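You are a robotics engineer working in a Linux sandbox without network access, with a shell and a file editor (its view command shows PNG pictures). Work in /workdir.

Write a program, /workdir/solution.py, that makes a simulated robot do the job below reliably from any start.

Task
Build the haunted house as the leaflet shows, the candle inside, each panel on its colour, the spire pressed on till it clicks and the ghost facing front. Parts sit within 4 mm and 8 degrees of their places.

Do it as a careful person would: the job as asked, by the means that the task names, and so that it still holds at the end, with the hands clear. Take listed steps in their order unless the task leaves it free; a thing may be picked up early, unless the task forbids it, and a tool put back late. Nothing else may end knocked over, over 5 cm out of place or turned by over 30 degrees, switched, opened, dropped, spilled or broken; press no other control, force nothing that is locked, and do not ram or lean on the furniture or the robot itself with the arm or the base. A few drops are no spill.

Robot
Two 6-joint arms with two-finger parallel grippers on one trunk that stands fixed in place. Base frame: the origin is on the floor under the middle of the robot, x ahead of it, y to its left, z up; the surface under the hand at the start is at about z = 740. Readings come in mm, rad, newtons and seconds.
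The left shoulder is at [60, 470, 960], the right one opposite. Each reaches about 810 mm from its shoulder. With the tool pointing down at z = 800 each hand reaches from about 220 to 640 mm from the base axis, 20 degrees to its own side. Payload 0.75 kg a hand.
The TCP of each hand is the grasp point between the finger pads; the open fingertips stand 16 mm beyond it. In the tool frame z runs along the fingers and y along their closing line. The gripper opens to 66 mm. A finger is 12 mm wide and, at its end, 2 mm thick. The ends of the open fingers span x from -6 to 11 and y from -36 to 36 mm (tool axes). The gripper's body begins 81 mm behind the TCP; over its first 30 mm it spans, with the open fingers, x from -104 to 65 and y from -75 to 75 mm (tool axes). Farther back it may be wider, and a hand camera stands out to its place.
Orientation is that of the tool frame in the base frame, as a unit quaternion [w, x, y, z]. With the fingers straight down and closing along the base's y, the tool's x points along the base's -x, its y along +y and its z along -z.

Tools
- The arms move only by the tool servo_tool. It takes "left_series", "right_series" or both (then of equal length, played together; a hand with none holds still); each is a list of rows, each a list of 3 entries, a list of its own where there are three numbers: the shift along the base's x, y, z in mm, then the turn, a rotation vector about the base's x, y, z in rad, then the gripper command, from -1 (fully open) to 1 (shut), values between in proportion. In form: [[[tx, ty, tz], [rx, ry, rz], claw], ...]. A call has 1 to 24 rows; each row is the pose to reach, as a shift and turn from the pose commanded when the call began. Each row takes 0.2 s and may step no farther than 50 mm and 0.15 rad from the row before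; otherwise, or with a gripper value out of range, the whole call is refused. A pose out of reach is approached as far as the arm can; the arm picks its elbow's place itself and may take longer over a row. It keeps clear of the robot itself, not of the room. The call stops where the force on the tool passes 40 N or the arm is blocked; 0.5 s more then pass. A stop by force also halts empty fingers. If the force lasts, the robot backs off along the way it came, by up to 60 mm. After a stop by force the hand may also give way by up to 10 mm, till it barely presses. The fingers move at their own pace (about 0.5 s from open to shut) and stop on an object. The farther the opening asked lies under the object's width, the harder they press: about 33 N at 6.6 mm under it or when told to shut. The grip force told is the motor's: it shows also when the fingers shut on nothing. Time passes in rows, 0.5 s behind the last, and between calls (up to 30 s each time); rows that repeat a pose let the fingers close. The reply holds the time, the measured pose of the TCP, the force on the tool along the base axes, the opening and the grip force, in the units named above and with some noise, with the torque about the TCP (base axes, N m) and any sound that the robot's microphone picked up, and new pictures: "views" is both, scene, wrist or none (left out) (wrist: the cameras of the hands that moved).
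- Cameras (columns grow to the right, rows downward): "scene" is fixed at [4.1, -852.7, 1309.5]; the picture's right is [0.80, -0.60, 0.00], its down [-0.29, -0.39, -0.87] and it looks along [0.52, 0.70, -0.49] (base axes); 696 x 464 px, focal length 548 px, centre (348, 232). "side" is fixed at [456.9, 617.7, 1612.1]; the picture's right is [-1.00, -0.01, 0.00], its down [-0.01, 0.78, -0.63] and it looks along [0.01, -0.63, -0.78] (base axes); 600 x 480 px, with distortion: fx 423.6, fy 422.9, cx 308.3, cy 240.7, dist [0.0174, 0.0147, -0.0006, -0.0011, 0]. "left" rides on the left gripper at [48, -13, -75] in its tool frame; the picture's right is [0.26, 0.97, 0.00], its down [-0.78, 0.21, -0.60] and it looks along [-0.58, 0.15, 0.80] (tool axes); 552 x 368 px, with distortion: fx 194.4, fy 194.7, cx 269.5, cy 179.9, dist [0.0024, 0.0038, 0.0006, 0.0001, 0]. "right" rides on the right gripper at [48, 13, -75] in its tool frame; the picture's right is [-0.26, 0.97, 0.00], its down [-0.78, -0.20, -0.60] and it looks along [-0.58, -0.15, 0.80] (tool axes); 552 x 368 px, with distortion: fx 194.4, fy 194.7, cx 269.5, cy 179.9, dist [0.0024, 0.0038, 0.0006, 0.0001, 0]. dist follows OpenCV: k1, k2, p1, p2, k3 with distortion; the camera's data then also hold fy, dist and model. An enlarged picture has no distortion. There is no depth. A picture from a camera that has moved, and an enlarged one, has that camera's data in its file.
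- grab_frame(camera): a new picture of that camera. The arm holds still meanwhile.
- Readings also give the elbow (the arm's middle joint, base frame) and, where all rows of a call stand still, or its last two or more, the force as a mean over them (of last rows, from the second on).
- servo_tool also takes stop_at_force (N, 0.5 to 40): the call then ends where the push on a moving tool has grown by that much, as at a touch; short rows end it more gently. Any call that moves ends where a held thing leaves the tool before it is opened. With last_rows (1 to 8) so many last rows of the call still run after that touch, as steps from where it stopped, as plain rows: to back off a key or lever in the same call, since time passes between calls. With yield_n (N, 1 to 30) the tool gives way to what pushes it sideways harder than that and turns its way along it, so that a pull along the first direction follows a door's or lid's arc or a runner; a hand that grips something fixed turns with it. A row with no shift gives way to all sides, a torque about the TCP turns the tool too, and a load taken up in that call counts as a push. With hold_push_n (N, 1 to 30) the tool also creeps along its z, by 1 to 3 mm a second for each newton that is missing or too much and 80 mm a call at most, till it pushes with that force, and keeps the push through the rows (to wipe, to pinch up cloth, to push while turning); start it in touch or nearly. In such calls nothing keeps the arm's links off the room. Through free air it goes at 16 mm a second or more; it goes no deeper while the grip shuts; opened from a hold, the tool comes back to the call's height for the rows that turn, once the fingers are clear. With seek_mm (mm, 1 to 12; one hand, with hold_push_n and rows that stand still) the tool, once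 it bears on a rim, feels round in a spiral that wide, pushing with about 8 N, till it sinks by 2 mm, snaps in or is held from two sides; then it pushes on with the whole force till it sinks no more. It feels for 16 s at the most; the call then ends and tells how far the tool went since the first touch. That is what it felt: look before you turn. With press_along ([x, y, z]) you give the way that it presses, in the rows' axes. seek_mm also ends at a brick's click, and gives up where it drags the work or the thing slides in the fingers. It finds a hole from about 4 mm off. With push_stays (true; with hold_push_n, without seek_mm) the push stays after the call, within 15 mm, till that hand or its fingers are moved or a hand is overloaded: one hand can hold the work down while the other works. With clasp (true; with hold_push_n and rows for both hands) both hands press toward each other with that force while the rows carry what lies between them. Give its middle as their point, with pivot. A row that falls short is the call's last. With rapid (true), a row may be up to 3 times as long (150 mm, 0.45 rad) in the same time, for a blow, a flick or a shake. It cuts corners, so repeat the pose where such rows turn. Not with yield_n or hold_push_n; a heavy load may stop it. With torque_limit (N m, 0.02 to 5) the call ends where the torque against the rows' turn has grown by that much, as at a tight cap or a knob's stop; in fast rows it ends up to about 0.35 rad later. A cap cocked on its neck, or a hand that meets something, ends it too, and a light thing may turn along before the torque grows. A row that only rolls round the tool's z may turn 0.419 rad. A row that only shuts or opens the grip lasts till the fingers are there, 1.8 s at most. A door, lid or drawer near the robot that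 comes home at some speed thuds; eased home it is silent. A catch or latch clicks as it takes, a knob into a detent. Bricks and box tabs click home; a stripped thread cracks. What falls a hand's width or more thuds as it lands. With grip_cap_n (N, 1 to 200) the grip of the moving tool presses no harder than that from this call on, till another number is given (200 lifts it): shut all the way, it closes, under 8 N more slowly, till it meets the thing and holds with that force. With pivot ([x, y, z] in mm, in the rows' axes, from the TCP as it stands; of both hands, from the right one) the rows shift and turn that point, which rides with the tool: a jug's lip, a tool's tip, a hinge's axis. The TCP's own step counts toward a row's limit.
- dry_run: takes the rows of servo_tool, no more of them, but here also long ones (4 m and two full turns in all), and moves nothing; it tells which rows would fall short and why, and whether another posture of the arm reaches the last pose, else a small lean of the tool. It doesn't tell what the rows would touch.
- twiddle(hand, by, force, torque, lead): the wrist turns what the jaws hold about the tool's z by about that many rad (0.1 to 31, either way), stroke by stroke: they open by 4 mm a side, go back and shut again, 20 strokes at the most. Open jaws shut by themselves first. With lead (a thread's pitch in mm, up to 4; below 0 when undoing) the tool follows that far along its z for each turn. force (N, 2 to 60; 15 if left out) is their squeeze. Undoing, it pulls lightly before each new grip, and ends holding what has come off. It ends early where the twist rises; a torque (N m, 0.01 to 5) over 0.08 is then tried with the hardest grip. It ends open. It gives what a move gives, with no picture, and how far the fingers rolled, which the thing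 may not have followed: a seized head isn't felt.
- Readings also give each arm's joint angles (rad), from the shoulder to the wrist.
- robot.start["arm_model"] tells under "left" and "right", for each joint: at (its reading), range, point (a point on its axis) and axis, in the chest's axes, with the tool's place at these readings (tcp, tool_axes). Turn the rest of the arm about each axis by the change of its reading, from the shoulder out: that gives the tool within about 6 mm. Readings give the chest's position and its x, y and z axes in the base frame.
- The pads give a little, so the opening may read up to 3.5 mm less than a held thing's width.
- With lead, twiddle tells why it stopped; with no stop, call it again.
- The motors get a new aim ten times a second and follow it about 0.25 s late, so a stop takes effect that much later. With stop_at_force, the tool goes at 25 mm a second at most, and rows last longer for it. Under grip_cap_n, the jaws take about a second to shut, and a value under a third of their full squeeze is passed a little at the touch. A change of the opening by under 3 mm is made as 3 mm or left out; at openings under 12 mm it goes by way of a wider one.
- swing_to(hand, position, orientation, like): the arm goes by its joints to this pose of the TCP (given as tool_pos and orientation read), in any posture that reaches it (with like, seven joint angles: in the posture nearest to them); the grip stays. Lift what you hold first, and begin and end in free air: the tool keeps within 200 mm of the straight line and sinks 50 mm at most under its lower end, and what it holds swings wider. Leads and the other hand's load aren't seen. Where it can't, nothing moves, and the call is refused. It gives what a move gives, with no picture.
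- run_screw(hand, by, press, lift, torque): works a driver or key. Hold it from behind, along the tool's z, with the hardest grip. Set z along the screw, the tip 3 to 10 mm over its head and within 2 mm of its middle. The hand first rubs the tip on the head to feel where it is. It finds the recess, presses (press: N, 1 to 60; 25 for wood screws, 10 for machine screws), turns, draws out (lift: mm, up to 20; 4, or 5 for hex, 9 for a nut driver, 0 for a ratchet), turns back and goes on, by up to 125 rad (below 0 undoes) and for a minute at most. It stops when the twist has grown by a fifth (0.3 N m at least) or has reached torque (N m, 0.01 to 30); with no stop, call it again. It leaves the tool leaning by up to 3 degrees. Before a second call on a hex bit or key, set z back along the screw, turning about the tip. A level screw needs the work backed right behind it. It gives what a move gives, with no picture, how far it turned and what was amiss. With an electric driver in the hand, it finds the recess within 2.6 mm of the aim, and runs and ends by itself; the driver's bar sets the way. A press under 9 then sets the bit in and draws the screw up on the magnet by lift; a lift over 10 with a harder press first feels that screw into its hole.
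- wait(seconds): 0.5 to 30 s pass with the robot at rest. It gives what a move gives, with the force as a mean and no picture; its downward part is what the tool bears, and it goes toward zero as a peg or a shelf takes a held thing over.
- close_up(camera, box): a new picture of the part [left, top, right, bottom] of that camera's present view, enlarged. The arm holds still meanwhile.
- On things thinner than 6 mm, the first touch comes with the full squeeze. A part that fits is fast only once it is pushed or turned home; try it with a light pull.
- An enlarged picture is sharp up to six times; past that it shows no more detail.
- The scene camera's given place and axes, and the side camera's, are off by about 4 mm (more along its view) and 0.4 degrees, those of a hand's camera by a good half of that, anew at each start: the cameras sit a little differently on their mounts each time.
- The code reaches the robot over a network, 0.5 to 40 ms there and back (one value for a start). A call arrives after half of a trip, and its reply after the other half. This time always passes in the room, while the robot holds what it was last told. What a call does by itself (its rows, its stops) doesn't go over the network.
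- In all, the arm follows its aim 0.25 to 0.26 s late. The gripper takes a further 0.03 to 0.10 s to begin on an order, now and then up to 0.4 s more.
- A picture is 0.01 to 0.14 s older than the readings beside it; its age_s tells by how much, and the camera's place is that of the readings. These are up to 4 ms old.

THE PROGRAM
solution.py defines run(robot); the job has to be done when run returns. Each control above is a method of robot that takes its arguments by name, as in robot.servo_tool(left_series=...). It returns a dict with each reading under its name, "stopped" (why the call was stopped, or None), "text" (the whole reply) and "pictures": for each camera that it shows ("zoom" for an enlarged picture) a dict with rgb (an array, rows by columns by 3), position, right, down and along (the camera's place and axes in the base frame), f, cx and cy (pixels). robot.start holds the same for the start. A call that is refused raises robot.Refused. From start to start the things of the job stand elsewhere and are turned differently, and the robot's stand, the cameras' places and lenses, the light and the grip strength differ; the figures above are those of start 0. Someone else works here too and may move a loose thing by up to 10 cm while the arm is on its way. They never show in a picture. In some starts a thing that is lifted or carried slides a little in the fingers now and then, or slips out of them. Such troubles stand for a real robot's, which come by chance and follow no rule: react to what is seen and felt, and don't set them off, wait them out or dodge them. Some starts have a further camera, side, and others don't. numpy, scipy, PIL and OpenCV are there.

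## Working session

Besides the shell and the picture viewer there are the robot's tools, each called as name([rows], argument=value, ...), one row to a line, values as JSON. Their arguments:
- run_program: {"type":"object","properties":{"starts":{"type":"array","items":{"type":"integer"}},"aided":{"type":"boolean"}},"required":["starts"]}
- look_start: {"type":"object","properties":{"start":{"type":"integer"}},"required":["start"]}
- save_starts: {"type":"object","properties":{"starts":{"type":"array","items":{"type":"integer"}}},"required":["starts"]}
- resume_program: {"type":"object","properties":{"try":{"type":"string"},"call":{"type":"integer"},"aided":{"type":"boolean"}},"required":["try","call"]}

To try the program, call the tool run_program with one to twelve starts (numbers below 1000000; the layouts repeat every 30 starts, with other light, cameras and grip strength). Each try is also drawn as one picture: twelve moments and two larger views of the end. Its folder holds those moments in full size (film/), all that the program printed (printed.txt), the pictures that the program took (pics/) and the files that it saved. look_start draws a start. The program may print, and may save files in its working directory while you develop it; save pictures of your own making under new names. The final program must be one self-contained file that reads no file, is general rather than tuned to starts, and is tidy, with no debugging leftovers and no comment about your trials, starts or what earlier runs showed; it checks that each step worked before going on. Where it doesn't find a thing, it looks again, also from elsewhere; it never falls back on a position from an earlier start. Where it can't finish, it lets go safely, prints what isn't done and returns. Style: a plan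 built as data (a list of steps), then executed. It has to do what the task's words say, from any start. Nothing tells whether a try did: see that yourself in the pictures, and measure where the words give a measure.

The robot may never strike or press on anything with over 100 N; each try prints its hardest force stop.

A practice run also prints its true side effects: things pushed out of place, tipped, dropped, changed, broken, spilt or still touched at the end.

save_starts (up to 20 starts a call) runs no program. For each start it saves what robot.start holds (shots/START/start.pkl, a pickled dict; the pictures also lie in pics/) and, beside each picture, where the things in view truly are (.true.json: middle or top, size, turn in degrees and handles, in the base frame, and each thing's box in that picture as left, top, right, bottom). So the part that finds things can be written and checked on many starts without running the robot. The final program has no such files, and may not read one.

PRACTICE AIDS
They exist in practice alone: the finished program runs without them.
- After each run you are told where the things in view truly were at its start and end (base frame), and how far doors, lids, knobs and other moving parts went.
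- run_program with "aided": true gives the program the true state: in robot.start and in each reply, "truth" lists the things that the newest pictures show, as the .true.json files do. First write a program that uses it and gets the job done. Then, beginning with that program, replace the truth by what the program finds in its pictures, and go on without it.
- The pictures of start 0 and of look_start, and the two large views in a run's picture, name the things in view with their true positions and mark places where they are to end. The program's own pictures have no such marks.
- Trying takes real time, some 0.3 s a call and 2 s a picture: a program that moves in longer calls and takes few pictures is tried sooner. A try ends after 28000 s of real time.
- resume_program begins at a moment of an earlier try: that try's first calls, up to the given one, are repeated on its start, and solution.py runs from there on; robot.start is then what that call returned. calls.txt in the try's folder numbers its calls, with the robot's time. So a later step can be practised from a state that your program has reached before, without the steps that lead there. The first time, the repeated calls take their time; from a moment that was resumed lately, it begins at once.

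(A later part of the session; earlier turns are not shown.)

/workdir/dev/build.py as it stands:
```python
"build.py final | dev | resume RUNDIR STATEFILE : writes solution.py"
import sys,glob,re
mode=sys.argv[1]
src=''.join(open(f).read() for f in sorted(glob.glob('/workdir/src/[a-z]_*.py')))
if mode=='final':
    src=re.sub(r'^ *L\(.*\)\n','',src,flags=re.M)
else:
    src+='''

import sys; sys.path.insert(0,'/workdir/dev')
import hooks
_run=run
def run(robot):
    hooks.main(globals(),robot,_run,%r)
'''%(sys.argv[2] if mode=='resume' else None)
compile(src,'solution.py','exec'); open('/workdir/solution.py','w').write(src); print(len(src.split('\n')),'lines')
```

run_program(starts=[1,2,3,5,6,9,10,11,12,13,14,15])

```text
start 1: the program ran to its end; ended at 464 s after 276 calls; force stops 0; side effects: none; picture: runs/023_start1/film.png
truly, at the start (base frame, mm): haunted house base middle [413.0, -73.0, 761.0], turned 88.0 degrees; battery candle middle [456.0, 117.0, 767.0], turned -112.0 degrees; corner post middle [627.0, -316.0, 810.0], turned -101.0 degrees; corner post middle [616.0, -373.0, 810.0], turned -101.0 degrees; corner post middle [605.0, -429.0, 810.0], turned -101.0 degrees; corner post middle [594.0, -486.0, 810.0], turned -101.0 degrees; door panel middle [627.0, 276.0, 795.0], turned -89.0 degrees; bat panel middle [531.0, 275.0, 795.0], turned -89.0 degrees; cat panel middle [675.0, 277.0, 795.0], turned -89.0 degrees; web panel middle [579.0, 276.0, 795.0], turned -89.0 degrees; ceiling plate middle [391.0, 416.0, 784.0], turned -93.0 degrees; house roof middle [380.0, -444.0, 775.0], turned -110.0 degrees; bare tree middle [679.0, 153.0, 811.0], turned -89.0 degrees; little ghost middle [523.0, -555.0, 754.0], turned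 172.0 degrees; picket fence middle [535.0, 151.0, 773.0], turned -89.0 degrees; picket fence middle [607.0, 152.0, 773.0], turned -89.0 degrees
truly, at the end (base frame, mm): haunted house base middle [413.0, -73.0, 761.0], turned 88.0 degrees; battery candle middle [374.0, -72.0, 785.0], turned 78.0 degrees; corner post middle [422.0, -123.0, 822.0], turned -2.0 degrees; corner post middle [425.0, -23.0, 822.0], turned 0.0 degrees; corner post middle [322.0, -121.0, 822.0], turned -2.0 degrees; corner post middle [325.0, -20.0, 822.0], turned -2.0 degrees; door panel middle [646.0, 239.0, 795.0], turned -86.0 degrees; bat panel middle [551.0, 233.0, 795.0], turned -86.0 degrees; cat panel middle [692.0, 242.0, 795.0], turned -86.0 degrees; web panel middle [598.0, 236.0, 795.0], turned -86.0 degrees; ceiling plate middle [391.0, 416.0, 784.0], turned -93.0 degrees; house roof middle [380.0, -444.0, 775.0], turned -110.0 degrees; bare tree middle [705.0, 119.0, 811.0], turned -86.0 degrees; little ghost middle [523.0, -555.0, 754.0], turned 172.0 degrees; picket fence middle [561.0, 109.0, 773.0], turned -87.0 degrees; picket fence middle [633.0, 114.0, 773.0], turned -87.0 degrees
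the candle is not where it was; trying again
there is no way to move the yellow panel; trying again
there is no way to move the yellow panel; trying again
there is no way to move the yellow panel; trying again
there is no way to move the yellow panel; trying again
there is no way to move the yellow panel; trying again
there is no way to move the yellow panel; trying again
there is no way to move the yellow panel; trying again
Stopped: the yellow panel is not in its place. Not done: install yellow panel, install green panel, install orange panel, install purple panel, install ceiling, install roof, install spire, install pumpkin, install ghost, install tree, install fence 1, install fence 2, inspect base
time 654 cpu 47

start 2: the program ran to its end; ended at 1074 s after 626 calls; force stops 0; side effects: house pumpkin is still touched; picture: runs/023_start2/film.png
truly, at the start (base frame, mm): haunted house base middle [447.0, -37.0, 761.0], turned -91.0 degrees; battery candle middle [328.0, 182.0, 767.0], turned 171.0 degrees; corner post middle [554.0, -246.0, 810.0], turned -86.0 degrees; corner post middle [558.0, -304.0, 810.0], turned -86.0 degrees; corner post middle [562.0, -362.0, 810.0], turned -86.0 degrees; corner post middle [566.0, -420.0, 810.0], turned -86.0 degrees; door panel middle [580.0, 396.0, 795.0], turned -102.0 degrees; bat panel middle [486.0, 416.0, 795.0], turned -102.0 degrees; cat panel middle [627.0, 387.0, 795.0], turned -102.0 degrees; web panel middle [533.0, 406.0, 795.0], turned -102.0 degrees; ceiling plate middle [334.0, 375.0, 784.0], turned -94.0 degrees; house roof middle [322.0, -397.0, 775.0], turned -168.0 degrees; bare tree middle [605.0, 265.0, 811.0], turned -102.0 degrees; little ghost middle [498.0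, -395.0, 780.0], turned -86.0 degrees; picket fence middle [464.0, 294.0, 773.0], turned -102.0 degrees; picket fence middle [534.0, 279.0, 773.0], turned -102.0 degrees
truly, at the end (base frame, mm): haunted house base middle [361.0, 56.0, 761.0], turned -82.0 degrees; battery candle middle [400.0, 62.0, 785.0], turned -86.0 degrees; corner post middle [344.0, 104.0, 822.0], turned 9.0 degrees; corner post middle [358.0, 5.0, 822.0], turned 8.0 degrees; corner post middle [443.0, 118.0, 822.0], turned 99.0 degrees; corner post middle [457.0, 19.0, 822.0], turned -83.0 degrees; door panel middle [352.0, 54.0, 821.0], turned 98.0 degrees; bat panel middle [408.0, 13.0, 821.0], turned -172.0 degrees; cat panel middle [394.0, 111.0, 821.0], turned -172.0 degrees; web panel middle [451.0, 69.0, 821.0], turned 98.0 degrees; ceiling plate middle [401.0, 61.0, 916.0], turned 98.0 degrees; house roof middle [401.0, 62.0, 913.0], turned 9.0 degrees; bare tree middle [605.0, 265.0, 811.0], turned -102.0 degrees; little ghost middle [498.0, -395.0, 780.0], turned -86.0 degrees; picket fence middle [464.0, 294.0, 773.0], turned -102.0 degrees; picket fence middle [534.0, 279.0, 773.0], turned -102.0 degrees
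the post 3 is not where it was; trying again
the left arm finds no free way; trying again
the left arm finds no free way; trying again
the left arm finds no free way; trying again
the left arm finds no free way; trying again
the left arm finds no free way; trying again
the left arm finds no free way; trying again
the left arm finds no free way; trying again
Stopped: the pumpkin is not in its place. Not done: install pumpkin, install ghost, install tree, install fence 1, install fence 2, inspect base
the left arm finds no free way
time 1573 cpu 97

start 3: the program ran to its end; ended at 1318 s after 837 calls; force stops 0; side effects: none; picture: runs/023_start3/film.png
truly, at the start (base frame, mm): haunted house base middle [474.0, -57.0, 761.0], turned -70.0 degrees; battery candle middle [280.0, 124.0, 767.0], turned -93.0 degrees; corner post middle [601.0, -284.0, 810.0], turned -95.0 degrees; corner post middle [596.0, -342.0, 810.0], turned -95.0 degrees; corner post middle [590.0, -399.0, 810.0], turned -95.0 degrees; corner post middle [585.0, -457.0, 810.0], turned -95.0 degrees; door panel middle [565.0, 348.0, 795.0], turned -97.0 degrees; bat panel middle [470.0, 359.0, 795.0], turned -97.0 degrees; cat panel middle [613.0, 342.0, 795.0], turned -97.0 degrees; web panel middle [517.0, 353.0, 795.0], turned -97.0 degrees; ceiling plate middle [338.0, 343.0, 784.0], turned -3.0 degrees; house roof middle [370.0, -473.0, 775.0], turned 81.0 degrees; bare tree middle [601.0, 219.0, 811.0], turned -97.0 degrees; little ghost middle [514.0, -540.0, 773.0], turned -147.0 degrees; picket fence middle [458.0, 235.0, 773.0], turned -97.0 degrees; picket fence middle [529.0, 227.0, 773.0], turned -97.0 degrees
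truly, at the end (base frame, mm): haunted house base middle [405.0, -18.0, 761.0], turned -66.0 degrees; battery candle middle [441.0, -2.0, 785.0], turned -120.0 degrees; corner post middle [376.0, 23.0, 822.0], turned -66.0 degrees; corner post middle [416.0, -68.0, 822.0], turned -66.0 degrees; corner post middle [467.0, 63.0, 822.0], turned -156.0 degrees; corner post middle [507.0, -28.0, 822.0], turned -67.0 degrees; door panel middle [396.0, -22.0, 821.0], turned -67.0 degrees; bat panel middle [462.0, -49.0, 821.0], turned 24.0 degrees; cat panel middle [422.0, 43.0, 821.0], turned 24.0 degrees; web panel middle [487.0, 17.0, 821.0], turned -66.0 degrees; ceiling plate middle [442.0, -3.0, 916.0], turned 24.0 degrees; house roof middle [442.0, -3.0, 913.0], turned 24.0 degrees; bare tree middle [399.0, 97.0, 823.0], turned -67.0 degrees; little ghost middle [424.0, -125.0, 792.0], turned -65.0 degrees; picket fence middle [284.0, 22.0, 785.0], turned -66.0 degrees; picket fence middle [352.0, -134.0, 785.0], turned 114.0 degrees
the right arm finds no free way; trying again
the right arm finds no free way; trying again
the right arm finds no free way; trying again
the right arm finds no free way; trying again
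the right arm finds no free way; trying again
the right arm finds no free way; trying again
the ghost is not where it was; trying again
the ghost is not where it was; trying again
the ghost is not where it was; trying again
The haunted house is built.
time 2016 cpu 111

start 5: the program ran to its end; ended at 1062 s after 620 calls; force stops 0; side effects: none; picture: runs/023_start5/film.png
truly, at the start (base frame, mm): haunted house base middle [529.0, 35.0, 761.0], turned -104.0 degrees; battery candle middle [383.0, 261.0, 767.0], turned 61.0 degrees; corner post middle [620.0, -178.0, 810.0], turned -90.0 degrees; corner post middle [620.0, -236.0, 810.0], turned -90.0 degrees; corner post middle [620.0, -294.0, 810.0], turned -90.0 degrees; corner post middle [620.0, -352.0, 810.0], turned -90.0 degrees; door panel middle [591.0, 423.0, 795.0], turned -82.0 degrees; bat panel middle [496.0, 409.0, 795.0], turned -82.0 degrees; cat panel middle [638.0, 430.0, 795.0], turned -82.0 degrees; web panel middle [543.0, 416.0, 795.0], turned -82.0 degrees; ceiling plate middle [357.0, 403.0, 784.0], turned 178.0 degrees; house roof middle [401.0, -374.0, 775.0], turned -138.0 degrees; bare tree middle [659.0, 308.0, 811.0], turned -82.0 degrees; little ghost middle [578.0, -439.0, 773.0], turned 37.0 degrees; picket fence middle [516.0, 287.0, 773.0], turned -82.0 degrees; picket fence middle [587.0, 297.0, 773.0], turned -82.0 degrees
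truly, at the end (base frame, mm): haunted house base middle [412.0, 81.0, 761.0], turned -102.0 degrees; battery candle middle [451.0, 72.0, 785.0], turned -30.0 degrees; corner post middle [413.0, 132.0, 822.0], turned -12.0 degrees; corner post middle [392.0, 33.0, 822.0], turned -12.0 degrees; corner post middle [511.0, 110.0, 822.0], turned -12.0 degrees; corner post middle [490.0, 12.0, 822.0], turned -102.0 degrees; door panel middle [403.0, 82.0, 821.0], turned -102.0 degrees; bat panel middle [441.0, 23.0, 821.0], turned -12.0 degrees; cat panel middle [462.0, 121.0, 821.0], turned -12.0 degrees; web panel middle [501.0, 61.0, 821.0], turned -102.0 degrees; ceiling plate middle [452.0, 71.0, 916.0], turned 78.0 degrees; house roof middle [451.0, 72.0, 913.0], turned -12.0 degrees; bare tree middle [659.0, 308.0, 811.0], turned -82.0 degrees; little ghost middle [578.0, -439.0, 773.0], turned 37.0 degrees; picket fence middle [516.0, 287.0, 773.0], turned -82.0 degrees; picket fence middle [587.0, 297.0, 773.0], turned -82.0 degrees
the left arm finds no free way; trying again
the left arm finds no free way; trying again
the left arm finds no free way; trying again
the left arm finds no free way; trying again
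the left arm finds no free way; trying again
the left arm finds no free way; trying again
the left arm finds no free way; trying again
the left arm finds no free way; trying again
the left arm finds no free way; trying again
the left arm finds no free way; trying again
the left arm finds no free way; trying again
the left arm finds no free way; trying again
Stopped: the ghost is not in its place. Not done: install ghost, install tree, install fence 1, install fence 2, inspect base
the left arm finds no free way
time 1606 cpu 123

start 6: the program ran to its end; ended at 1145 s after 697 calls; force stops 0; side effects: house pumpkin is still touched; picture: runs/023_start6/film.png
truly, at the start (base frame, mm): haunted house base middle [486.0, -90.0, 761.0], turned -78.0 degrees; battery candle middle [325.0, 113.0, 767.0], turned -28.0 degrees; corner post middle [624.0, -375.0, 810.0], turned -100.0 degrees; corner post middle [615.0, -432.0, 810.0], turned -100.0 degrees; corner post middle [605.0, -489.0, 810.0], turned -100.0 degrees; corner post middle [595.0, -546.0, 810.0], turned -100.0 degrees; door panel middle [568.0, 301.0, 795.0], turned -89.0 degrees; bat panel middle [472.0, 298.0, 795.0], turned -89.0 degrees; cat panel middle [616.0, 302.0, 795.0], turned -89.0 degrees; web panel middle [520.0, 299.0, 795.0], turned -89.0 degrees; ceiling plate middle [328.0, 243.0, 784.0], turned -80.0 degrees; house roof middle [373.0, -427.0, 775.0], turned -111.0 degrees; bare tree middle [621.0, 178.0, 811.0], turned -89.0 degrees; little ghost middle [534.0, -506.0, 780.0], turned -100.0 degrees; picket fence middle [477.0, 175.0, 773.0], turned -89.0 degrees; picket fence middle [549.0, 176.0, 773.0], turned -89.0 degrees
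truly, at the end (base frame, mm): haunted house base middle [370.0, -52.0, 761.0], turned -74.0 degrees; battery candle middle [407.0, -40.0, 785.0], turned -48.0 degrees; corner post middle [346.0, -7.0, 822.0], turned 17.0 degrees; corner post middle [374.0, -103.0, 822.0], turned -74.0 degrees; corner post middle [442.0, 21.0, 822.0], turned -73.0 degrees; corner post middle [471.0, -75.0, 822.0], turned -74.0 degrees; door panel middle [360.0, -55.0, 821.0], turned -74.0 degrees; bat panel middle [422.0, -89.0, 821.0], turned -164.0 degrees; cat panel middle [394.0, 8.0, 821.0], turned 17.0 degrees; web panel middle [457.0, -27.0, 821.0], turned -73.0 degrees; ceiling plate middle [408.0, -42.0, 916.0], turned 16.0 degrees; house roof middle [408.0, -41.0, 913.0], turned 17.0 degrees; bare tree middle [621.0, 178.0, 811.0], turned -89.0 degrees; little ghost middle [534.0, -506.0, 780.0], turned -100.0 degrees; picket fence middle [477.0, 174.0, 773.0], turned -89.0 degrees; picket fence middle [549.0, 176.0, 773.0], turned -89.0 degrees
the ceiling is not where it was; trying again
the right arm finds no free way; trying again
the right arm finds no free way; trying again
the right arm finds no free way; trying again
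the right arm finds no free way; trying again
the right arm finds no free way; trying again
the right arm finds no free way; trying again
the right arm finds no free way; trying again
Stopped: the pumpkin is not in its place. Not done: install pumpkin, install ghost, install tree, install fence 1, install fence 2, inspect base
the right arm finds no free way
time 1711 cpu 105

start 9: the program ran to its end; ended at 825 s after 508 calls; force stops 0; side effects: none; picture: runs/023_start9/film.png
truly, at the start (base frame, mm): haunted house base middle [430.0, -14.0, 761.0], turned 176.0 degrees; battery candle middle [318.0, 169.0, 767.0], turned -89.0 degrees; corner post middle [521.0, -206.0, 810.0], turned -90.0 degrees; corner post middle [520.0, -264.0, 810.0], turned -90.0 degrees; corner post middle [520.0, -322.0, 810.0], turned -90.0 degrees; corner post middle [520.0, -380.0, 810.0], turned -90.0 degrees; door panel middle [506.0, 346.0, 795.0], turned -89.0 degrees; bat panel middle [410.0, 343.0, 795.0], turned -89.0 degrees; cat panel middle [554.0, 347.0, 795.0], turned -89.0 degrees; web panel middle [458.0, 344.0, 795.0], turned -89.0 degrees; ceiling plate middle [286.0, 366.0, 784.0], turned 84.0 degrees; house roof middle [316.0, -360.0, 775.0], turned -96.0 degrees; bare tree middle [560.0, 223.0, 811.0], turned -89.0 degrees; little ghost middle [519.0, -465.0, 773.0], turned -1.0 degrees; picket fence middle [416.0, 219.0, 773.0], turned -89.0 degrees; picket fence middle [488.0, 221.0, 773.0], turned -89.0 degrees
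truly, at the end (base frame, mm): haunted house base middle [348.0, 12.0, 761.0], turned 168.0 degrees; battery candle middle [339.0, -27.0, 785.0], turned 108.0 degrees; corner post middle [399.0, 12.0, 822.0], turned -12.0 degrees; corner post middle [301.0, 32.0, 822.0], turned -13.0 degrees; corner post middle [378.0, -86.0, 822.0], turned -12.0 degrees; corner post middle [280.0, -66.0, 822.0], turned -12.0 degrees; door panel middle [350.0, 22.0, 821.0], turned -12.0 degrees; bat panel middle [290.0, -16.0, 821.0], turned -102.0 degrees; cat panel middle [388.0, -37.0, 821.0], turned -102.0 degrees; web panel middle [329.0, -76.0, 821.0], turned -12.0 degrees; ceiling plate middle [340.0, -27.0, 916.0], turned -102.0 degrees; house roof middle [340.0, -27.0, 913.0], turned 78.0 degrees; bare tree middle [560.0, 223.0, 811.0], turned -89.0 degrees; little ghost middle [519.0, -465.0, 773.0], turned -1.0 degrees; picket fence middle [416.0, 219.0, 773.0], turned -89.0 degrees; picket fence middle [488.0, 221.0, 773.0], turned -89.0 degrees
there is no way to move the pumpkin; trying again
there is no way to move the pumpkin; trying again
there is no way to move the pumpkin; trying again
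there is no way to move the pumpkin; trying again
there is no way to move the pumpkin; trying again
there is no way to move the pumpkin; trying again
there is no way to move the pumpkin; trying again
Stopped: the pumpkin is not in its place. Not done: install pumpkin, install ghost, install tree, install fence 1, install fence 2, inspect base
time 1228 cpu 77

start 10: the program ran to its end; ended at 553 s after 337 calls; force stops 0; side effects: none; picture: runs/023_start10/film.png
truly, at the start (base frame, mm): haunted house base middle [503.0, -66.0, 761.0], turned 174.0 degrees; battery candle middle [466.0, 174.0, 767.0], turned 97.0 degrees; corner post middle [620.0, -278.0, 810.0], turned -90.0 degrees; corner post middle [620.0, -336.0, 810.0], turned -90.0 degrees; corner post middle [620.0, -394.0, 810.0], turned -90.0 degrees; corner post middle [620.0, -452.0, 810.0], turned -90.0 degrees; door panel middle [629.0, 325.0, 795.0], turned -87.0 degrees; bat panel middle [533.0, 320.0, 795.0], turned -87.0 degrees; cat panel middle [677.0, 327.0, 795.0], turned -87.0 degrees; web panel middle [581.0, 322.0, 795.0], turned -87.0 degrees; ceiling plate middle [388.0, 342.0, 784.0], turned -73.0 degrees; house roof middle [409.0, -467.0, 775.0], turned -144.0 degrees; bare tree middle [686.0, 203.0, 811.0], turned -87.0 degrees; little ghost middle [553.0, -423.0, 780.0], turned -90.0 degrees; picket fence middle [542.0, 196.0, 773.0], turned -87.0 degrees; picket fence middle [614.0, 200.0, 773.0], turned -87.0 degrees
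truly, at the end (base frame, mm): haunted house base middle [388.0, -22.0, 761.0], turned 169.0 degrees; battery candle middle [380.0, -60.0, 785.0], turned -16.0 degrees; corner post middle [439.0, -22.0, 822.0], turned -11.0 degrees; corner post middle [341.0, -3.0, 822.0], turned -11.0 degrees; corner post middle [419.0, -120.0, 822.0], turned -12.0 degrees; corner post middle [321.0, -101.0, 822.0], turned -12.0 degrees; door panel middle [612.0, 281.0, 795.0], turned -87.0 degrees; bat panel middle [516.0, 276.0, 795.0], turned -87.0 degrees; cat panel middle [658.0, 284.0, 795.0], turned -87.0 degrees; web panel middle [564.0, 279.0, 795.0], turned -87.0 degrees; ceiling plate middle [388.0, 342.0, 784.0], turned -73.0 degrees; house roof middle [409.0, -467.0, 775.0], turned -144.0 degrees; bare tree middle [671.0, 161.0, 811.0], turned -87.0 degrees; little ghost middle [553.0, -423.0, 780.0], turned -90.0 degrees; picket fence middle [527.0, 152.0, 773.0], turned -87.0 degrees; picket fence middle [599.0, 157.0, 773.0], turned -86.0 degrees
there is no way to move the yellow panel; trying again
there is no way to move the yellow panel; trying again
there is no way to move the yellow panel; trying again
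there is no way to move the yellow panel; trying again
there is no way to move the yellow panel; trying again
there is no way to move the yellow panel; trying again
there is no way to move the yellow panel; trying again
Stopped: the yellow panel is not in its place. Not done: install yellow panel, install green panel, install orange panel, install purple panel, install ceiling, install roof, install spire, install pumpkin, install ghost, install tree, install fence 1, install fence 2, inspect base
time 830 cpu 55

start 11: the program ran to its end; ended at 1525 s after 917 calls; force stops 0; side effects: none; picture: runs/023_start11/film.png
truly, at the start (base frame, mm): haunted house base middle [498.0, -22.0, 761.0], turned 14.0 degrees; battery candle middle [290.0, 238.0, 767.0], turned 50.0 degrees; corner post middle [603.0, -253.0, 810.0], turned -80.0 degrees; corner post middle [613.0, -310.0, 810.0], turned -80.0 degrees; corner post middle [623.0, -367.0, 810.0], turned -80.0 degrees; corner post middle [633.0, -424.0, 810.0], turned -80.0 degrees; door panel middle [556.0, 367.0, 795.0], turned -93.0 degrees; bat panel middle [461.0, 373.0, 795.0], turned -93.0 degrees; cat panel middle [604.0, 364.0, 795.0], turned -93.0 degrees; web panel middle [509.0, 370.0, 795.0], turned -93.0 degrees; ceiling plate middle [328.0, 357.0, 784.0], turned -84.0 degrees; house roof middle [356.0, -398.0, 775.0], turned 159.0 degrees; bare tree middle [599.0, 240.0, 811.0], turned -93.0 degrees; little ghost middle [562.0, -407.0, 780.0], turned -80.0 degrees; picket fence middle [455.0, 249.0, 773.0], turned -93.0 degrees; picket fence middle [527.0, 245.0, 773.0], turned -93.0 degrees
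truly, at the end (base frame, mm): haunted house base middle [374.0, -5.0, 761.0], turned 23.0 degrees; battery candle middle [359.0, 32.0, 785.0], turned -33.0 degrees; corner post middle [332.0, -34.0, 822.0], turned -68.0 degrees; corner post middle [425.0, 5.0, 822.0], turned -67.0 degrees; corner post middle [294.0, 59.0, 822.0], turned -68.0 degrees; corner post middle [386.0, 97.0, 822.0], turned -68.0 degrees; door panel middle [378.0, -15.0, 821.0], turned -158.0 degrees; bat panel middle [406.0, 51.0, 821.0], turned -67.0 degrees; cat panel middle [313.0, 13.0, 821.0], turned -68.0 degrees; web panel middle [340.0, 78.0, 821.0], turned 22.0 degrees; ceiling plate middle [360.0, 32.0, 916.0], turned 112.0 degrees; house roof middle [360.0, 33.0, 913.0], turned -67.0 degrees; bare tree middle [260.0, -9.0, 823.0], turned 22.0 degrees; little ghost middle [482.0, 13.0, 792.0], turned 24.0 degrees; picket fence middle [332.0, -125.0, 785.0], turned -158.0 degrees; picket fence middle [489.0, -60.0, 785.0], turned 23.0 degrees
the orange panel is not where it was; trying again
the ceiling is not where it was; trying again
the ghost is not where it was; trying again
the ghost is not where it was; trying again
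the ghost is not where it was; trying again
the left arm finds no free way; trying again
the fence 1 is not where it was; trying again
the fence 1 is not where it was; trying again
the fence 1 is not where it was; trying again
the fence 1 is not where it was; trying again
The haunted house is built.
time 2148 cpu 116

start 12: the program ran to its end; ended at 1153 s after 682 calls; force stops 0; side effects: none; picture: runs/023_start12/film.png
truly, at the start (base frame, mm): haunted house base middle [515.0, 15.0, 761.0], turned -87.0 degrees; battery candle middle [476.0, 211.0, 767.0], turned 86.0 degrees; corner post middle [620.0, -178.0, 810.0], turned -90.0 degrees; corner post middle [620.0, -236.0, 810.0], turned -90.0 degrees; corner post middle [620.0, -294.0, 810.0], turned -90.0 degrees; corner post middle [620.0, -352.0, 810.0], turned -90.0 degrees; door panel middle [593.0, 472.0, 795.0], turned -87.0 degrees; bat panel middle [497.0, 466.0, 795.0], turned -87.0 degrees; cat panel middle [641.0, 475.0, 795.0], turned -87.0 degrees; web panel middle [545.0, 469.0, 795.0], turned -87.0 degrees; ceiling plate middle [380.0, 401.0, 784.0], turned -79.0 degrees; house roof middle [406.0, -304.0, 775.0], turned -21.0 degrees; bare tree middle [651.0, 351.0, 811.0], turned -87.0 degrees; little ghost middle [447.0, -449.0, 773.0], turned -36.0 degrees; picket fence middle [507.0, 343.0, 773.0], turned -87.0 degrees; picket fence middle [579.0, 347.0, 773.0], turned -87.0 degrees
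truly, at the end (base frame, mm): haunted house base middle [384.0, 40.0, 761.0], turned -82.0 degrees; battery candle middle [423.0, 46.0, 785.0], turned 53.0 degrees; corner post middle [368.0, 89.0, 822.0], turned 8.0 degrees; corner post middle [381.0, -10.0, 822.0], turned 8.0 degrees; corner post middle [467.0, 102.0, 822.0], turned 8.0 degrees; corner post middle [481.0, 3.0, 822.0], turned -82.0 degrees; door panel middle [375.0, 39.0, 821.0], turned -82.0 degrees; bat panel middle [431.0, -4.0, 821.0], turned 8.0 degrees; cat panel middle [417.0, 95.0, 821.0], turned 8.0 degrees; web panel middle [473.0, 52.0, 821.0], turned -82.0 degrees; ceiling plate middle [425.0, 46.0, 916.0], turned -82.0 degrees; house roof middle [425.0, 47.0, 913.0], turned -172.0 degrees; bare tree middle [631.0, 329.0, 811.0], turned -87.0 degrees; little ghost middle [447.0, -449.0, 773.0], turned -36.0 degrees; picket fence middle [487.0, 319.0, 773.0], turned -87.0 degrees; picket fence middle [559.0, 324.0, 773.0], turned -86.0 degrees
the candle is not where it was; trying again
the orange panel is not where it was; trying again
the purple panel is not where it was; trying again
the right arm finds no free way; trying again
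the right arm finds no free way; trying again
the right arm finds no free way; trying again
the right arm finds no free way; trying again
the right arm finds no free way; trying again
the right arm finds no free way; trying again
the right arm finds no free way; trying again
Stopped: the pumpkin is not in its place. Not done: install pumpkin, install ghost, install tree, install fence 1, install fence 2, inspect base
time 1889 cpu 103

start 13: the program ran to its end; ended at 1310 s after 808 calls; force stops 0; side effects: none; picture: runs/023_start13/film.png
truly, at the start (base frame, mm): haunted house base middle [493.0, 27.0, 761.0], turned -91.0 degrees; battery candle middle [288.0, 150.0, 767.0], turned -86.0 degrees; corner post middle [594.0, -211.0, 810.0], turned -90.0 degrees; corner post middle [594.0, -269.0, 810.0], turned -90.0 degrees; corner post middle [594.0, -327.0, 810.0], turned -90.0 degrees; corner post middle [594.0, -385.0, 810.0], turned -90.0 degrees; door panel middle [535.0, 379.0, 795.0], turned -89.0 degrees; bat panel middle [439.0, 377.0, 795.0], turned -89.0 degrees; cat panel middle [583.0, 381.0, 795.0], turned -89.0 degrees; web panel middle [487.0, 378.0, 795.0], turned -89.0 degrees; ceiling plate middle [307.0, 337.0, 784.0], turned -171.0 degrees; house roof middle [365.0, -317.0, 775.0], turned -142.0 degrees; bare tree middle [588.0, 257.0, 811.0], turned -89.0 degrees; little ghost middle [406.0, -470.0, 773.0], turned -118.0 degrees; picket fence middle [444.0, 253.0, 773.0], turned -89.0 degrees; picket fence middle [516.0, 255.0, 773.0], turned -89.0 degrees
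truly, at the end (base frame, mm): haunted house base middle [347.0, 41.0, 761.0], turned -89.0 degrees; battery candle middle [386.0, 41.0, 785.0], turned 87.0 degrees; corner post middle [335.0, 90.0, 822.0], turned 1.0 degrees; corner post middle [338.0, -10.0, 822.0], turned 1.0 degrees; corner post middle [435.0, 93.0, 822.0], turned -89.0 degrees; corner post middle [438.0, -7.0, 822.0], turned 1.0 degrees; door panel middle [336.0, 40.0, 821.0], turned -89.0 degrees; bat panel middle [388.0, -9.0, 821.0], turned 1.0 degrees; cat panel middle [385.0, 91.0, 821.0], turned 1.0 degrees; web panel middle [436.0, 42.0, 821.0], turned -89.0 degrees; ceiling plate middle [386.0, 42.0, 916.0], turned 2.0 degrees; house roof middle [387.0, 42.0, 913.0], turned -178.0 degrees; bare tree middle [588.0, 257.0, 811.0], turned -89.0 degrees; little ghost middle [375.0, -63.0, 805.0], turned -91.0 degrees; picket fence middle [444.0, 253.0, 773.0], turned -89.0 degrees; picket fence middle [516.0, 255.0, 773.0], turned -89.0 degrees
the ghost is not where it was; trying again
the ghost does not show in the hand; trying again
the ghost does not show in the hand; trying again
the ghost does not show in the hand; trying again
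the ghost does not show in the hand; trying again
the ghost does not show in the hand; trying again
the ghost does not show in the hand; trying again
Stopped: the ghost is not in its place. Not done: install ghost, install tree, install fence 1, install fence 2, inspect base
time 1975 cpu 106

start 14: the program ran to its end; ended at 1076 s after 619 calls; force stops 0; side effects: house pumpkin is still touched; picture: runs/023_start14/film.png
truly, at the start (base frame, mm): haunted house base middle [433.0, 92.0, 761.0], turned -170.0 degrees; battery candle middle [385.0, 317.0, 767.0], turned -138.0 degrees; corner post middle [606.0, -186.0, 810.0], turned -115.0 degrees; corner post middle [582.0, -238.0, 810.0], turned -115.0 degrees; corner post middle [557.0, -291.0, 810.0], turned -115.0 degrees; corner post middle [533.0, -344.0, 810.0], turned -115.0 degrees; door panel middle [564.0, 452.0, 795.0], turned -93.0 degrees; bat panel middle [468.0, 457.0, 795.0], turned -93.0 degrees; cat panel middle [612.0, 450.0, 795.0], turned -93.0 degrees; web panel middle [516.0, 455.0, 795.0], turned -93.0 degrees; ceiling plate middle [332.0, 446.0, 784.0], turned -94.0 degrees; house roof middle [329.0, -332.0, 775.0], turned 83.0 degrees; bare tree middle [608.0, 326.0, 811.0], turned -93.0 degrees; little ghost middle [484.0, -289.0, 780.0], turned -115.0 degrees; picket fence middle [464.0, 333.0, 773.0], turned -93.0 degrees; picket fence middle [536.0, 329.0, 773.0], turned -93.0 degrees
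truly, at the end (base frame, mm): haunted house base middle [369.0, 99.0, 761.0], turned -176.0 degrees; battery candle middle [370.0, 58.0, 785.0], turned 176.0 degrees; corner post middle [418.0, 113.0, 822.0], turned 4.0 degrees; corner post middle [318.0, 106.0, 822.0], turned 4.0 degrees; corner post middle [425.0, 13.0, 822.0], turned 4.0 degrees; corner post middle [325.0, 6.0, 822.0], turned 4.0 degrees; door panel middle [369.0, 110.0, 821.0], turned 4.0 degrees; bat panel middle [322.0, 56.0, 821.0], turned -86.0 degrees; cat panel middle [422.0, 64.0, 821.0], turned 94.0 degrees; web panel middle [376.0, 10.0, 821.0], turned 4.0 degrees; ceiling plate middle [372.0, 59.0, 916.0], turned -176.0 degrees; house roof middle [373.0, 59.0, 913.0], turned -86.0 degrees; bare tree middle [608.0, 326.0, 811.0], turned -93.0 degrees; little ghost middle [485.0, -289.0, 780.0], turned -115.0 degrees; picket fence middle [464.0, 333.0, 773.0], turned -93.0 degrees; picket fence middle [536.0, 329.0, 773.0], turned -93.0 degrees
the left arm finds no free way; trying again
the left arm finds no free way; trying again
the left arm finds no free way; trying again
the left arm finds no free way; trying again
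the left arm finds no free way; trying again
the left arm finds no free way; trying again
Stopped: the pumpkin is not in its place. Not done: install pumpkin, install ghost, install tree, install fence 1, install fence 2, inspect base
the left arm finds no free way
time 1602 cpu 107

start 15: the program ran to its end; ended at 1010 s after 638 calls; force stops 0; side effects: none; picture: runs/023_start15/film.png
truly, at the start (base frame, mm): haunted house base middle [472.0, -2.0, 761.0], turned 86.0 degrees; battery candle middle [293.0, 155.0, 767.0], turned -72.0 degrees; corner post middle [564.0, -252.0, 810.0], turned -88.0 degrees; corner post middle [566.0, -310.0, 810.0], turned -88.0 degrees; corner post middle [568.0, -368.0, 810.0], turned -88.0 degrees; corner post middle [570.0, -426.0, 810.0], turned -88.0 degrees; door panel middle [549.0, 362.0, 795.0], turned -82.0 degrees; bat panel middle [454.0, 349.0, 795.0], turned -82.0 degrees; cat panel middle [597.0, 369.0, 795.0], turned -82.0 degrees; web panel middle [501.0, 356.0, 795.0], turned -82.0 degrees; ceiling plate middle [322.0, 383.0, 784.0], turned -86.0 degrees; house roof middle [356.0, -434.0, 775.0], turned 159.0 degrees; bare tree middle [616.0, 246.0, 811.0], turned -82.0 degrees; little ghost middle [502.0, -400.0, 780.0], turned -88.0 degrees; picket fence middle [473.0, 227.0, 773.0], turned -82.0 degrees; picket fence middle [544.0, 236.0, 773.0], turned -82.0 degrees
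truly, at the end (base frame, mm): haunted house base middle [384.0, 11.0, 761.0], turned 86.0 degrees; battery candle middle [344.0, 14.0, 785.0], turned 10.0 degrees; corner post middle [391.0, -39.0, 822.0], turned -3.0 degrees; corner post middle [398.0, 61.0, 822.0], turned -4.0 degrees; corner post middle [291.0, -33.0, 822.0], turned -4.0 degrees; corner post middle [297.0, 67.0, 822.0], turned -4.0 degrees; door panel middle [394.0, 10.0, 821.0], turned -94.0 degrees; bat panel middle [348.0, 64.0, 821.0], turned -4.0 degrees; cat panel middle [340.0, -36.0, 821.0], turned -4.0 degrees; web panel middle [294.0, 17.0, 821.0], turned -94.0 degrees; ceiling plate middle [344.0, 14.0, 916.0], turned 86.0 degrees; house roof middle [344.0, 13.0, 913.0], turned -4.0 degrees; bare tree middle [616.0, 246.0, 811.0], turned -82.0 degrees; little ghost middle [402.0, -238.0, 773.0], turned 0.0 degrees; picket fence middle [473.0, 227.0, 773.0], turned -82.0 degrees; picket fence middle [544.0, 236.0, 773.0], turned -82.0 degrees
the ceiling is not where it was; trying again
the ghost is not where it was; trying again
the ghost does not show in the hand; trying again
the ghost does not show in the hand; trying again
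the ghost does not show in the hand; trying again
the ghost does not show in the hand; trying again
the ghost does not show in the hand; trying again
the ghost does not show in the hand; trying again
Stopped: the ghost is not in its place. Not done: install ghost, install tree, install fence 1, install fence 2, inspect base
time 1584 cpu 92
```

```bash
cd /workdir
for s in 2 3 5 6 12 14 9; do echo == $s; sed -n '/install spire/,$p' runs/023_start$s/log.txt | grep -h "PLACED\|TROUBLE\|route\|tow\|STOP\|SOUND\|grip\|INSP\|Error" | cut -c1-200 | awk '{k=$0; sub(/^ *[0-9]+ /,"",k); if(k!=p2) print; p2=p1; p1=k}' | head -36; done
```

```text
== 2
1333 route spire 3.6 ['right']
1359 grip 21.4 [-0.2  0.   0.7 -0.  -0.1  0. ]
1409   SOUND heard: snap
1419 PLACED spire [ 0.5 -0.1 -0.5 -0.2  0.1 -0.1]
1420 route pumpkin 3.5 ['left']
1444 grip 40.3 [ 0.1  0.   0.8 -0.   0.1 -0. ]
1464 TROUBLE the left arm finds no free way
1464 route pumpkin 1.7 ['left']
1548 route pumpkin 1.4 ['left']
== 3
1215 route spire 3.5 ['right']
1239 grip 21.5 [ 1.2 -0.  -0.1  0.   0.1 -0. ]
1313   SOUND heard: snap
1322 PLACED spire [ 0.1 -0.2 -0.7 -0.1 -0.  -0.4]
1323 route pumpkin 2.8 ['right']
1341 grip 38.3 [-0.3  0.   1.1 -0.   0.1  0. ]
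1366 TROUBLE the right arm finds no free way
1366 route pumpkin 1.2 ['right']
1540 PLACED pumpkin [ 0.2 -0.1  0.1 -0.2  0.7  0.1]
1541 route ghost 0.2 ['right']
1556 TROUBLE the ghost is not where it was
1561 route ghost 0.3 ['right']
1571 route ghost 0.4 ['right']
1584 route ghost 0.5 ['right']
1603 grip 26.8 [ 1.1  0.   0.4 -0.   0.1  0. ]
1647 PLACED ghost [-0.6  0.2 -0.2 -0.1 -0.2 -0.5]
1648 route tree 0.8 ['left']
1667 grip 5.0 [-1.1 -0.  -0.8 -0.  -0.3  0. ]
1750 PLACED tree [-0.4  0.1 -0.1 -0.1  0.1  0.5]
1750 route fence 1 0.5 ['left']
1772 grip 5.0 [-0.1 -0.  -0.2  0.   0.1  0. ]
1854 PLACED fence 1 [ 0.1 -0.4 -0.6  0.2 -0.8 -0.1]
1855 route fence 2 5.0 ['left', 'right']
1878 grip 5.0 [ 0.7 -0.  -1.1 -0.   0.1 -0. ]
1917 grip 5.0 [-0.6 -0.   0.8  0.   0.2  0. ]
1977 PLACED fence 2 [-0.2  0.1 -0.1  0.4 -0.1 -0.3]
2011 INSPECT {'post 1': 0.97, 'post 3': 0.97, 'roof': 0.97, 'pumpkin': 1.0, 'tree': 0.93, 'fence 1': 0.98, 'fence 2': 0.94, 'post 2': 0.92, 'post 4': 0.98, 'ceiling': 0.96, 'ghost': 0.77}
== 5
1270 route spire 3.5 ['right']
1299 grip 21.5 [ 1.2 -0.  -0.1  0.   0.4 -0. ]
1343   SOUND heard: snap
1355 PLACED spire [ 0.1  0.4  0.1 -0.1 -0.  -0.3]
1356 route pumpkin 2.3 ['left']
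1388 grip 39.5 [ 1.2 -0.   0.3  0.  -0.  -0. ]
1410 TROUBLE the left arm finds no free way
1411 route pumpkin 0.9 ['left']
1548 PLACED pumpkin [ 0.6  0.9  0.5 -0.1  0.3  0.1]
1549 route ghost 0.6 ['right']
1552 TROUBLE the left arm finds no free way
1553 route ghost 1.2 ['right']
1558 route ghost 1.5 ['right']
1562 route ghost 1.6 ['right']
1567 route ghost 2.3 ['right']
1573 route ghost 2.4 ['right']
1578 route ghost 2.6 ['right']
== 6
1431 route spire 3.5 ['right']
1447 grip 21.4 [ 0.2  0.  -0.8  0.  -0.   0. ]
1505   SOUND heard: snap
1515 PLACED spire [ 0.8  0.2 -0.5  0.1 -0.  -0.3]
1516 route pumpkin 3.5 ['right']
1543 grip 37.6 [ 1.2 -0.   1.6  0.  -0.1 -0. ]
1561 TROUBLE the right arm finds no free way
1561 route pumpkin 1.1 ['right']
1682 route pumpkin 0.7 ['right']
== 12
1408 route spire 3.6 ['right']
1437 grip 21.6 [ 1.6 -0.   0.7 -0.   0.2  0. ]
1569 route spire 2.4 ['left']
1597 grip 21.4 [-0.5 -0.   0.4 -0.   0.1  0. ]
1609   SOUND heard: snap
1625 PLACED spire [ 0.6 -0.4 -0.6  0.2 -0.4  0.2]
1626 route pumpkin 2.8 ['right']
1661 grip 37.4 [ 0.1  0.   1.3 -0.  -0.1 -0. ]
1686 TROUBLE the right arm finds no free way
1686 route pumpkin 1.5 ['right']
1816 route pumpkin 1.0 ['right']
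== 14
1228 route spire 3.6 ['right']
1268 grip 21.2 [ 1.7 -0.  -0.  -0.   0.2 -0. ]
1314   SOUND heard: snap
1325 PLACED spire [ 0.6 -0.2  0.1  0.1 -0.1  0.1]
1327 route pumpkin 7.6 ['right', 'left']
1349 grip 37.7 [-0.4 -0.  -0.4 -0.  -0.1 -0. ]
1387 route pumpkin 2.9 ['left']
1409 grip 40.0 [-0. -0. -1.  0.  0. -0.]
1440 TROUBLE the left arm finds no free way
1440 route pumpkin 2.3 ['left']
1580 route pumpkin 1.7 ['left']
== 9
1124 route spire 3.4 ['right']
1146 grip 21.6 [ 0.1 -0.  -0.4  0.  -0.  -0. ]
1190   SOUND heard: snap
1200 PLACED spire [ 0.2 -0.5 -0.2 -0.6 -0.4  0.1]
1202 route pumpkin inf ['left']
1202 TROUBLE there is no way to move the pumpkin
```

```bash
cd /workdir && grep -h "STOP\|slipped\|thud" runs/023_*/log.txt | cut -c1-160 | head; ls runs | tail -3; head -c 300 solution.py; tail -5 solution.py
```

```text
023_start5
023_start6
023_start9
"""Builds the haunted house kit with two soft arms and their hand cameras.

Every thing is modelled as convex solids. Their outlines are fitted to the hand cameras' pictures,
and one Kalman filter holds the things' poses together with the arms' calibration. The job itself
is the list PLAN at the endimport sys; sys.path.insert(0,'/workdir/dev')
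import hooks
_run=run
def run(robot):
    hooks.main(globals(),robot,_run,None)
```

```bash
cd /workdir && wc -l src/*.py && ls dev runs | head -120
```

```text
   232 src/a_math.py
   200 src/b_models.py
   369 src/c_world.py
   257 src/d_see.py
   126 src/e_scene.py
   159 src/f_move.py
   321 src/g_find.py
   250 src/h_route.py
   243 src/i_handle.py
   187 src/j_build.py
    39 src/z_plan.py
  2383 total
dev:
W.pkl
__pycache__
build.py
cal.pkl
core.py
dbg.py
exp_full.py
fake.py
fol.py
hooks.py
lay.py
mont.py
nsteps
off.py
plot.py
rect.py
refit.py
st.py
sub.py
t1.py
t10.py
t11.py
t12.py
t13.py
t14.py
t15.py
t16.py
t17.py
t18.py
t19.py
t2.py
t20.py
t21.py
t22.py
t23.py
t24.py
t25.py
t26.py
t27.py
t27x.py
t28.py
t29.py
t3.py
t30.py
t31.py
t32.py
t33.py
t34.py
t35.py
t36.py
t37.py
t38.py
t4.py
t5.py
t6.py
t7.py
t8.py
t9.py
xl.py

runs:
003_start0
004_start0
005_start0
006_start0
007_start0
008_start0
009_start0
010_start0
011_start0
012_start0
013_start1
013_start10
013_start20
013_start26
013_start29
013_start4
013_start6
013_start7
014_start1
014_start20
014_start6
015_start0
015_start1
015_start2
015_start3
015_start4
015_start5
015_start6
015_start7
015_start8
015_start9
016_start0
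016_start4
016_start7
016_start8
017_start0
017_start4
017_start7
017_start8
018_start4
019_start4
020_start0
020_start4
021_start0
021_start4
021_start7
021_start8
022_start0
023_start1
023_start10
023_start11
023_start12
023_start13
023_start14
023_start15
023_start2
023_start3
023_start5
```

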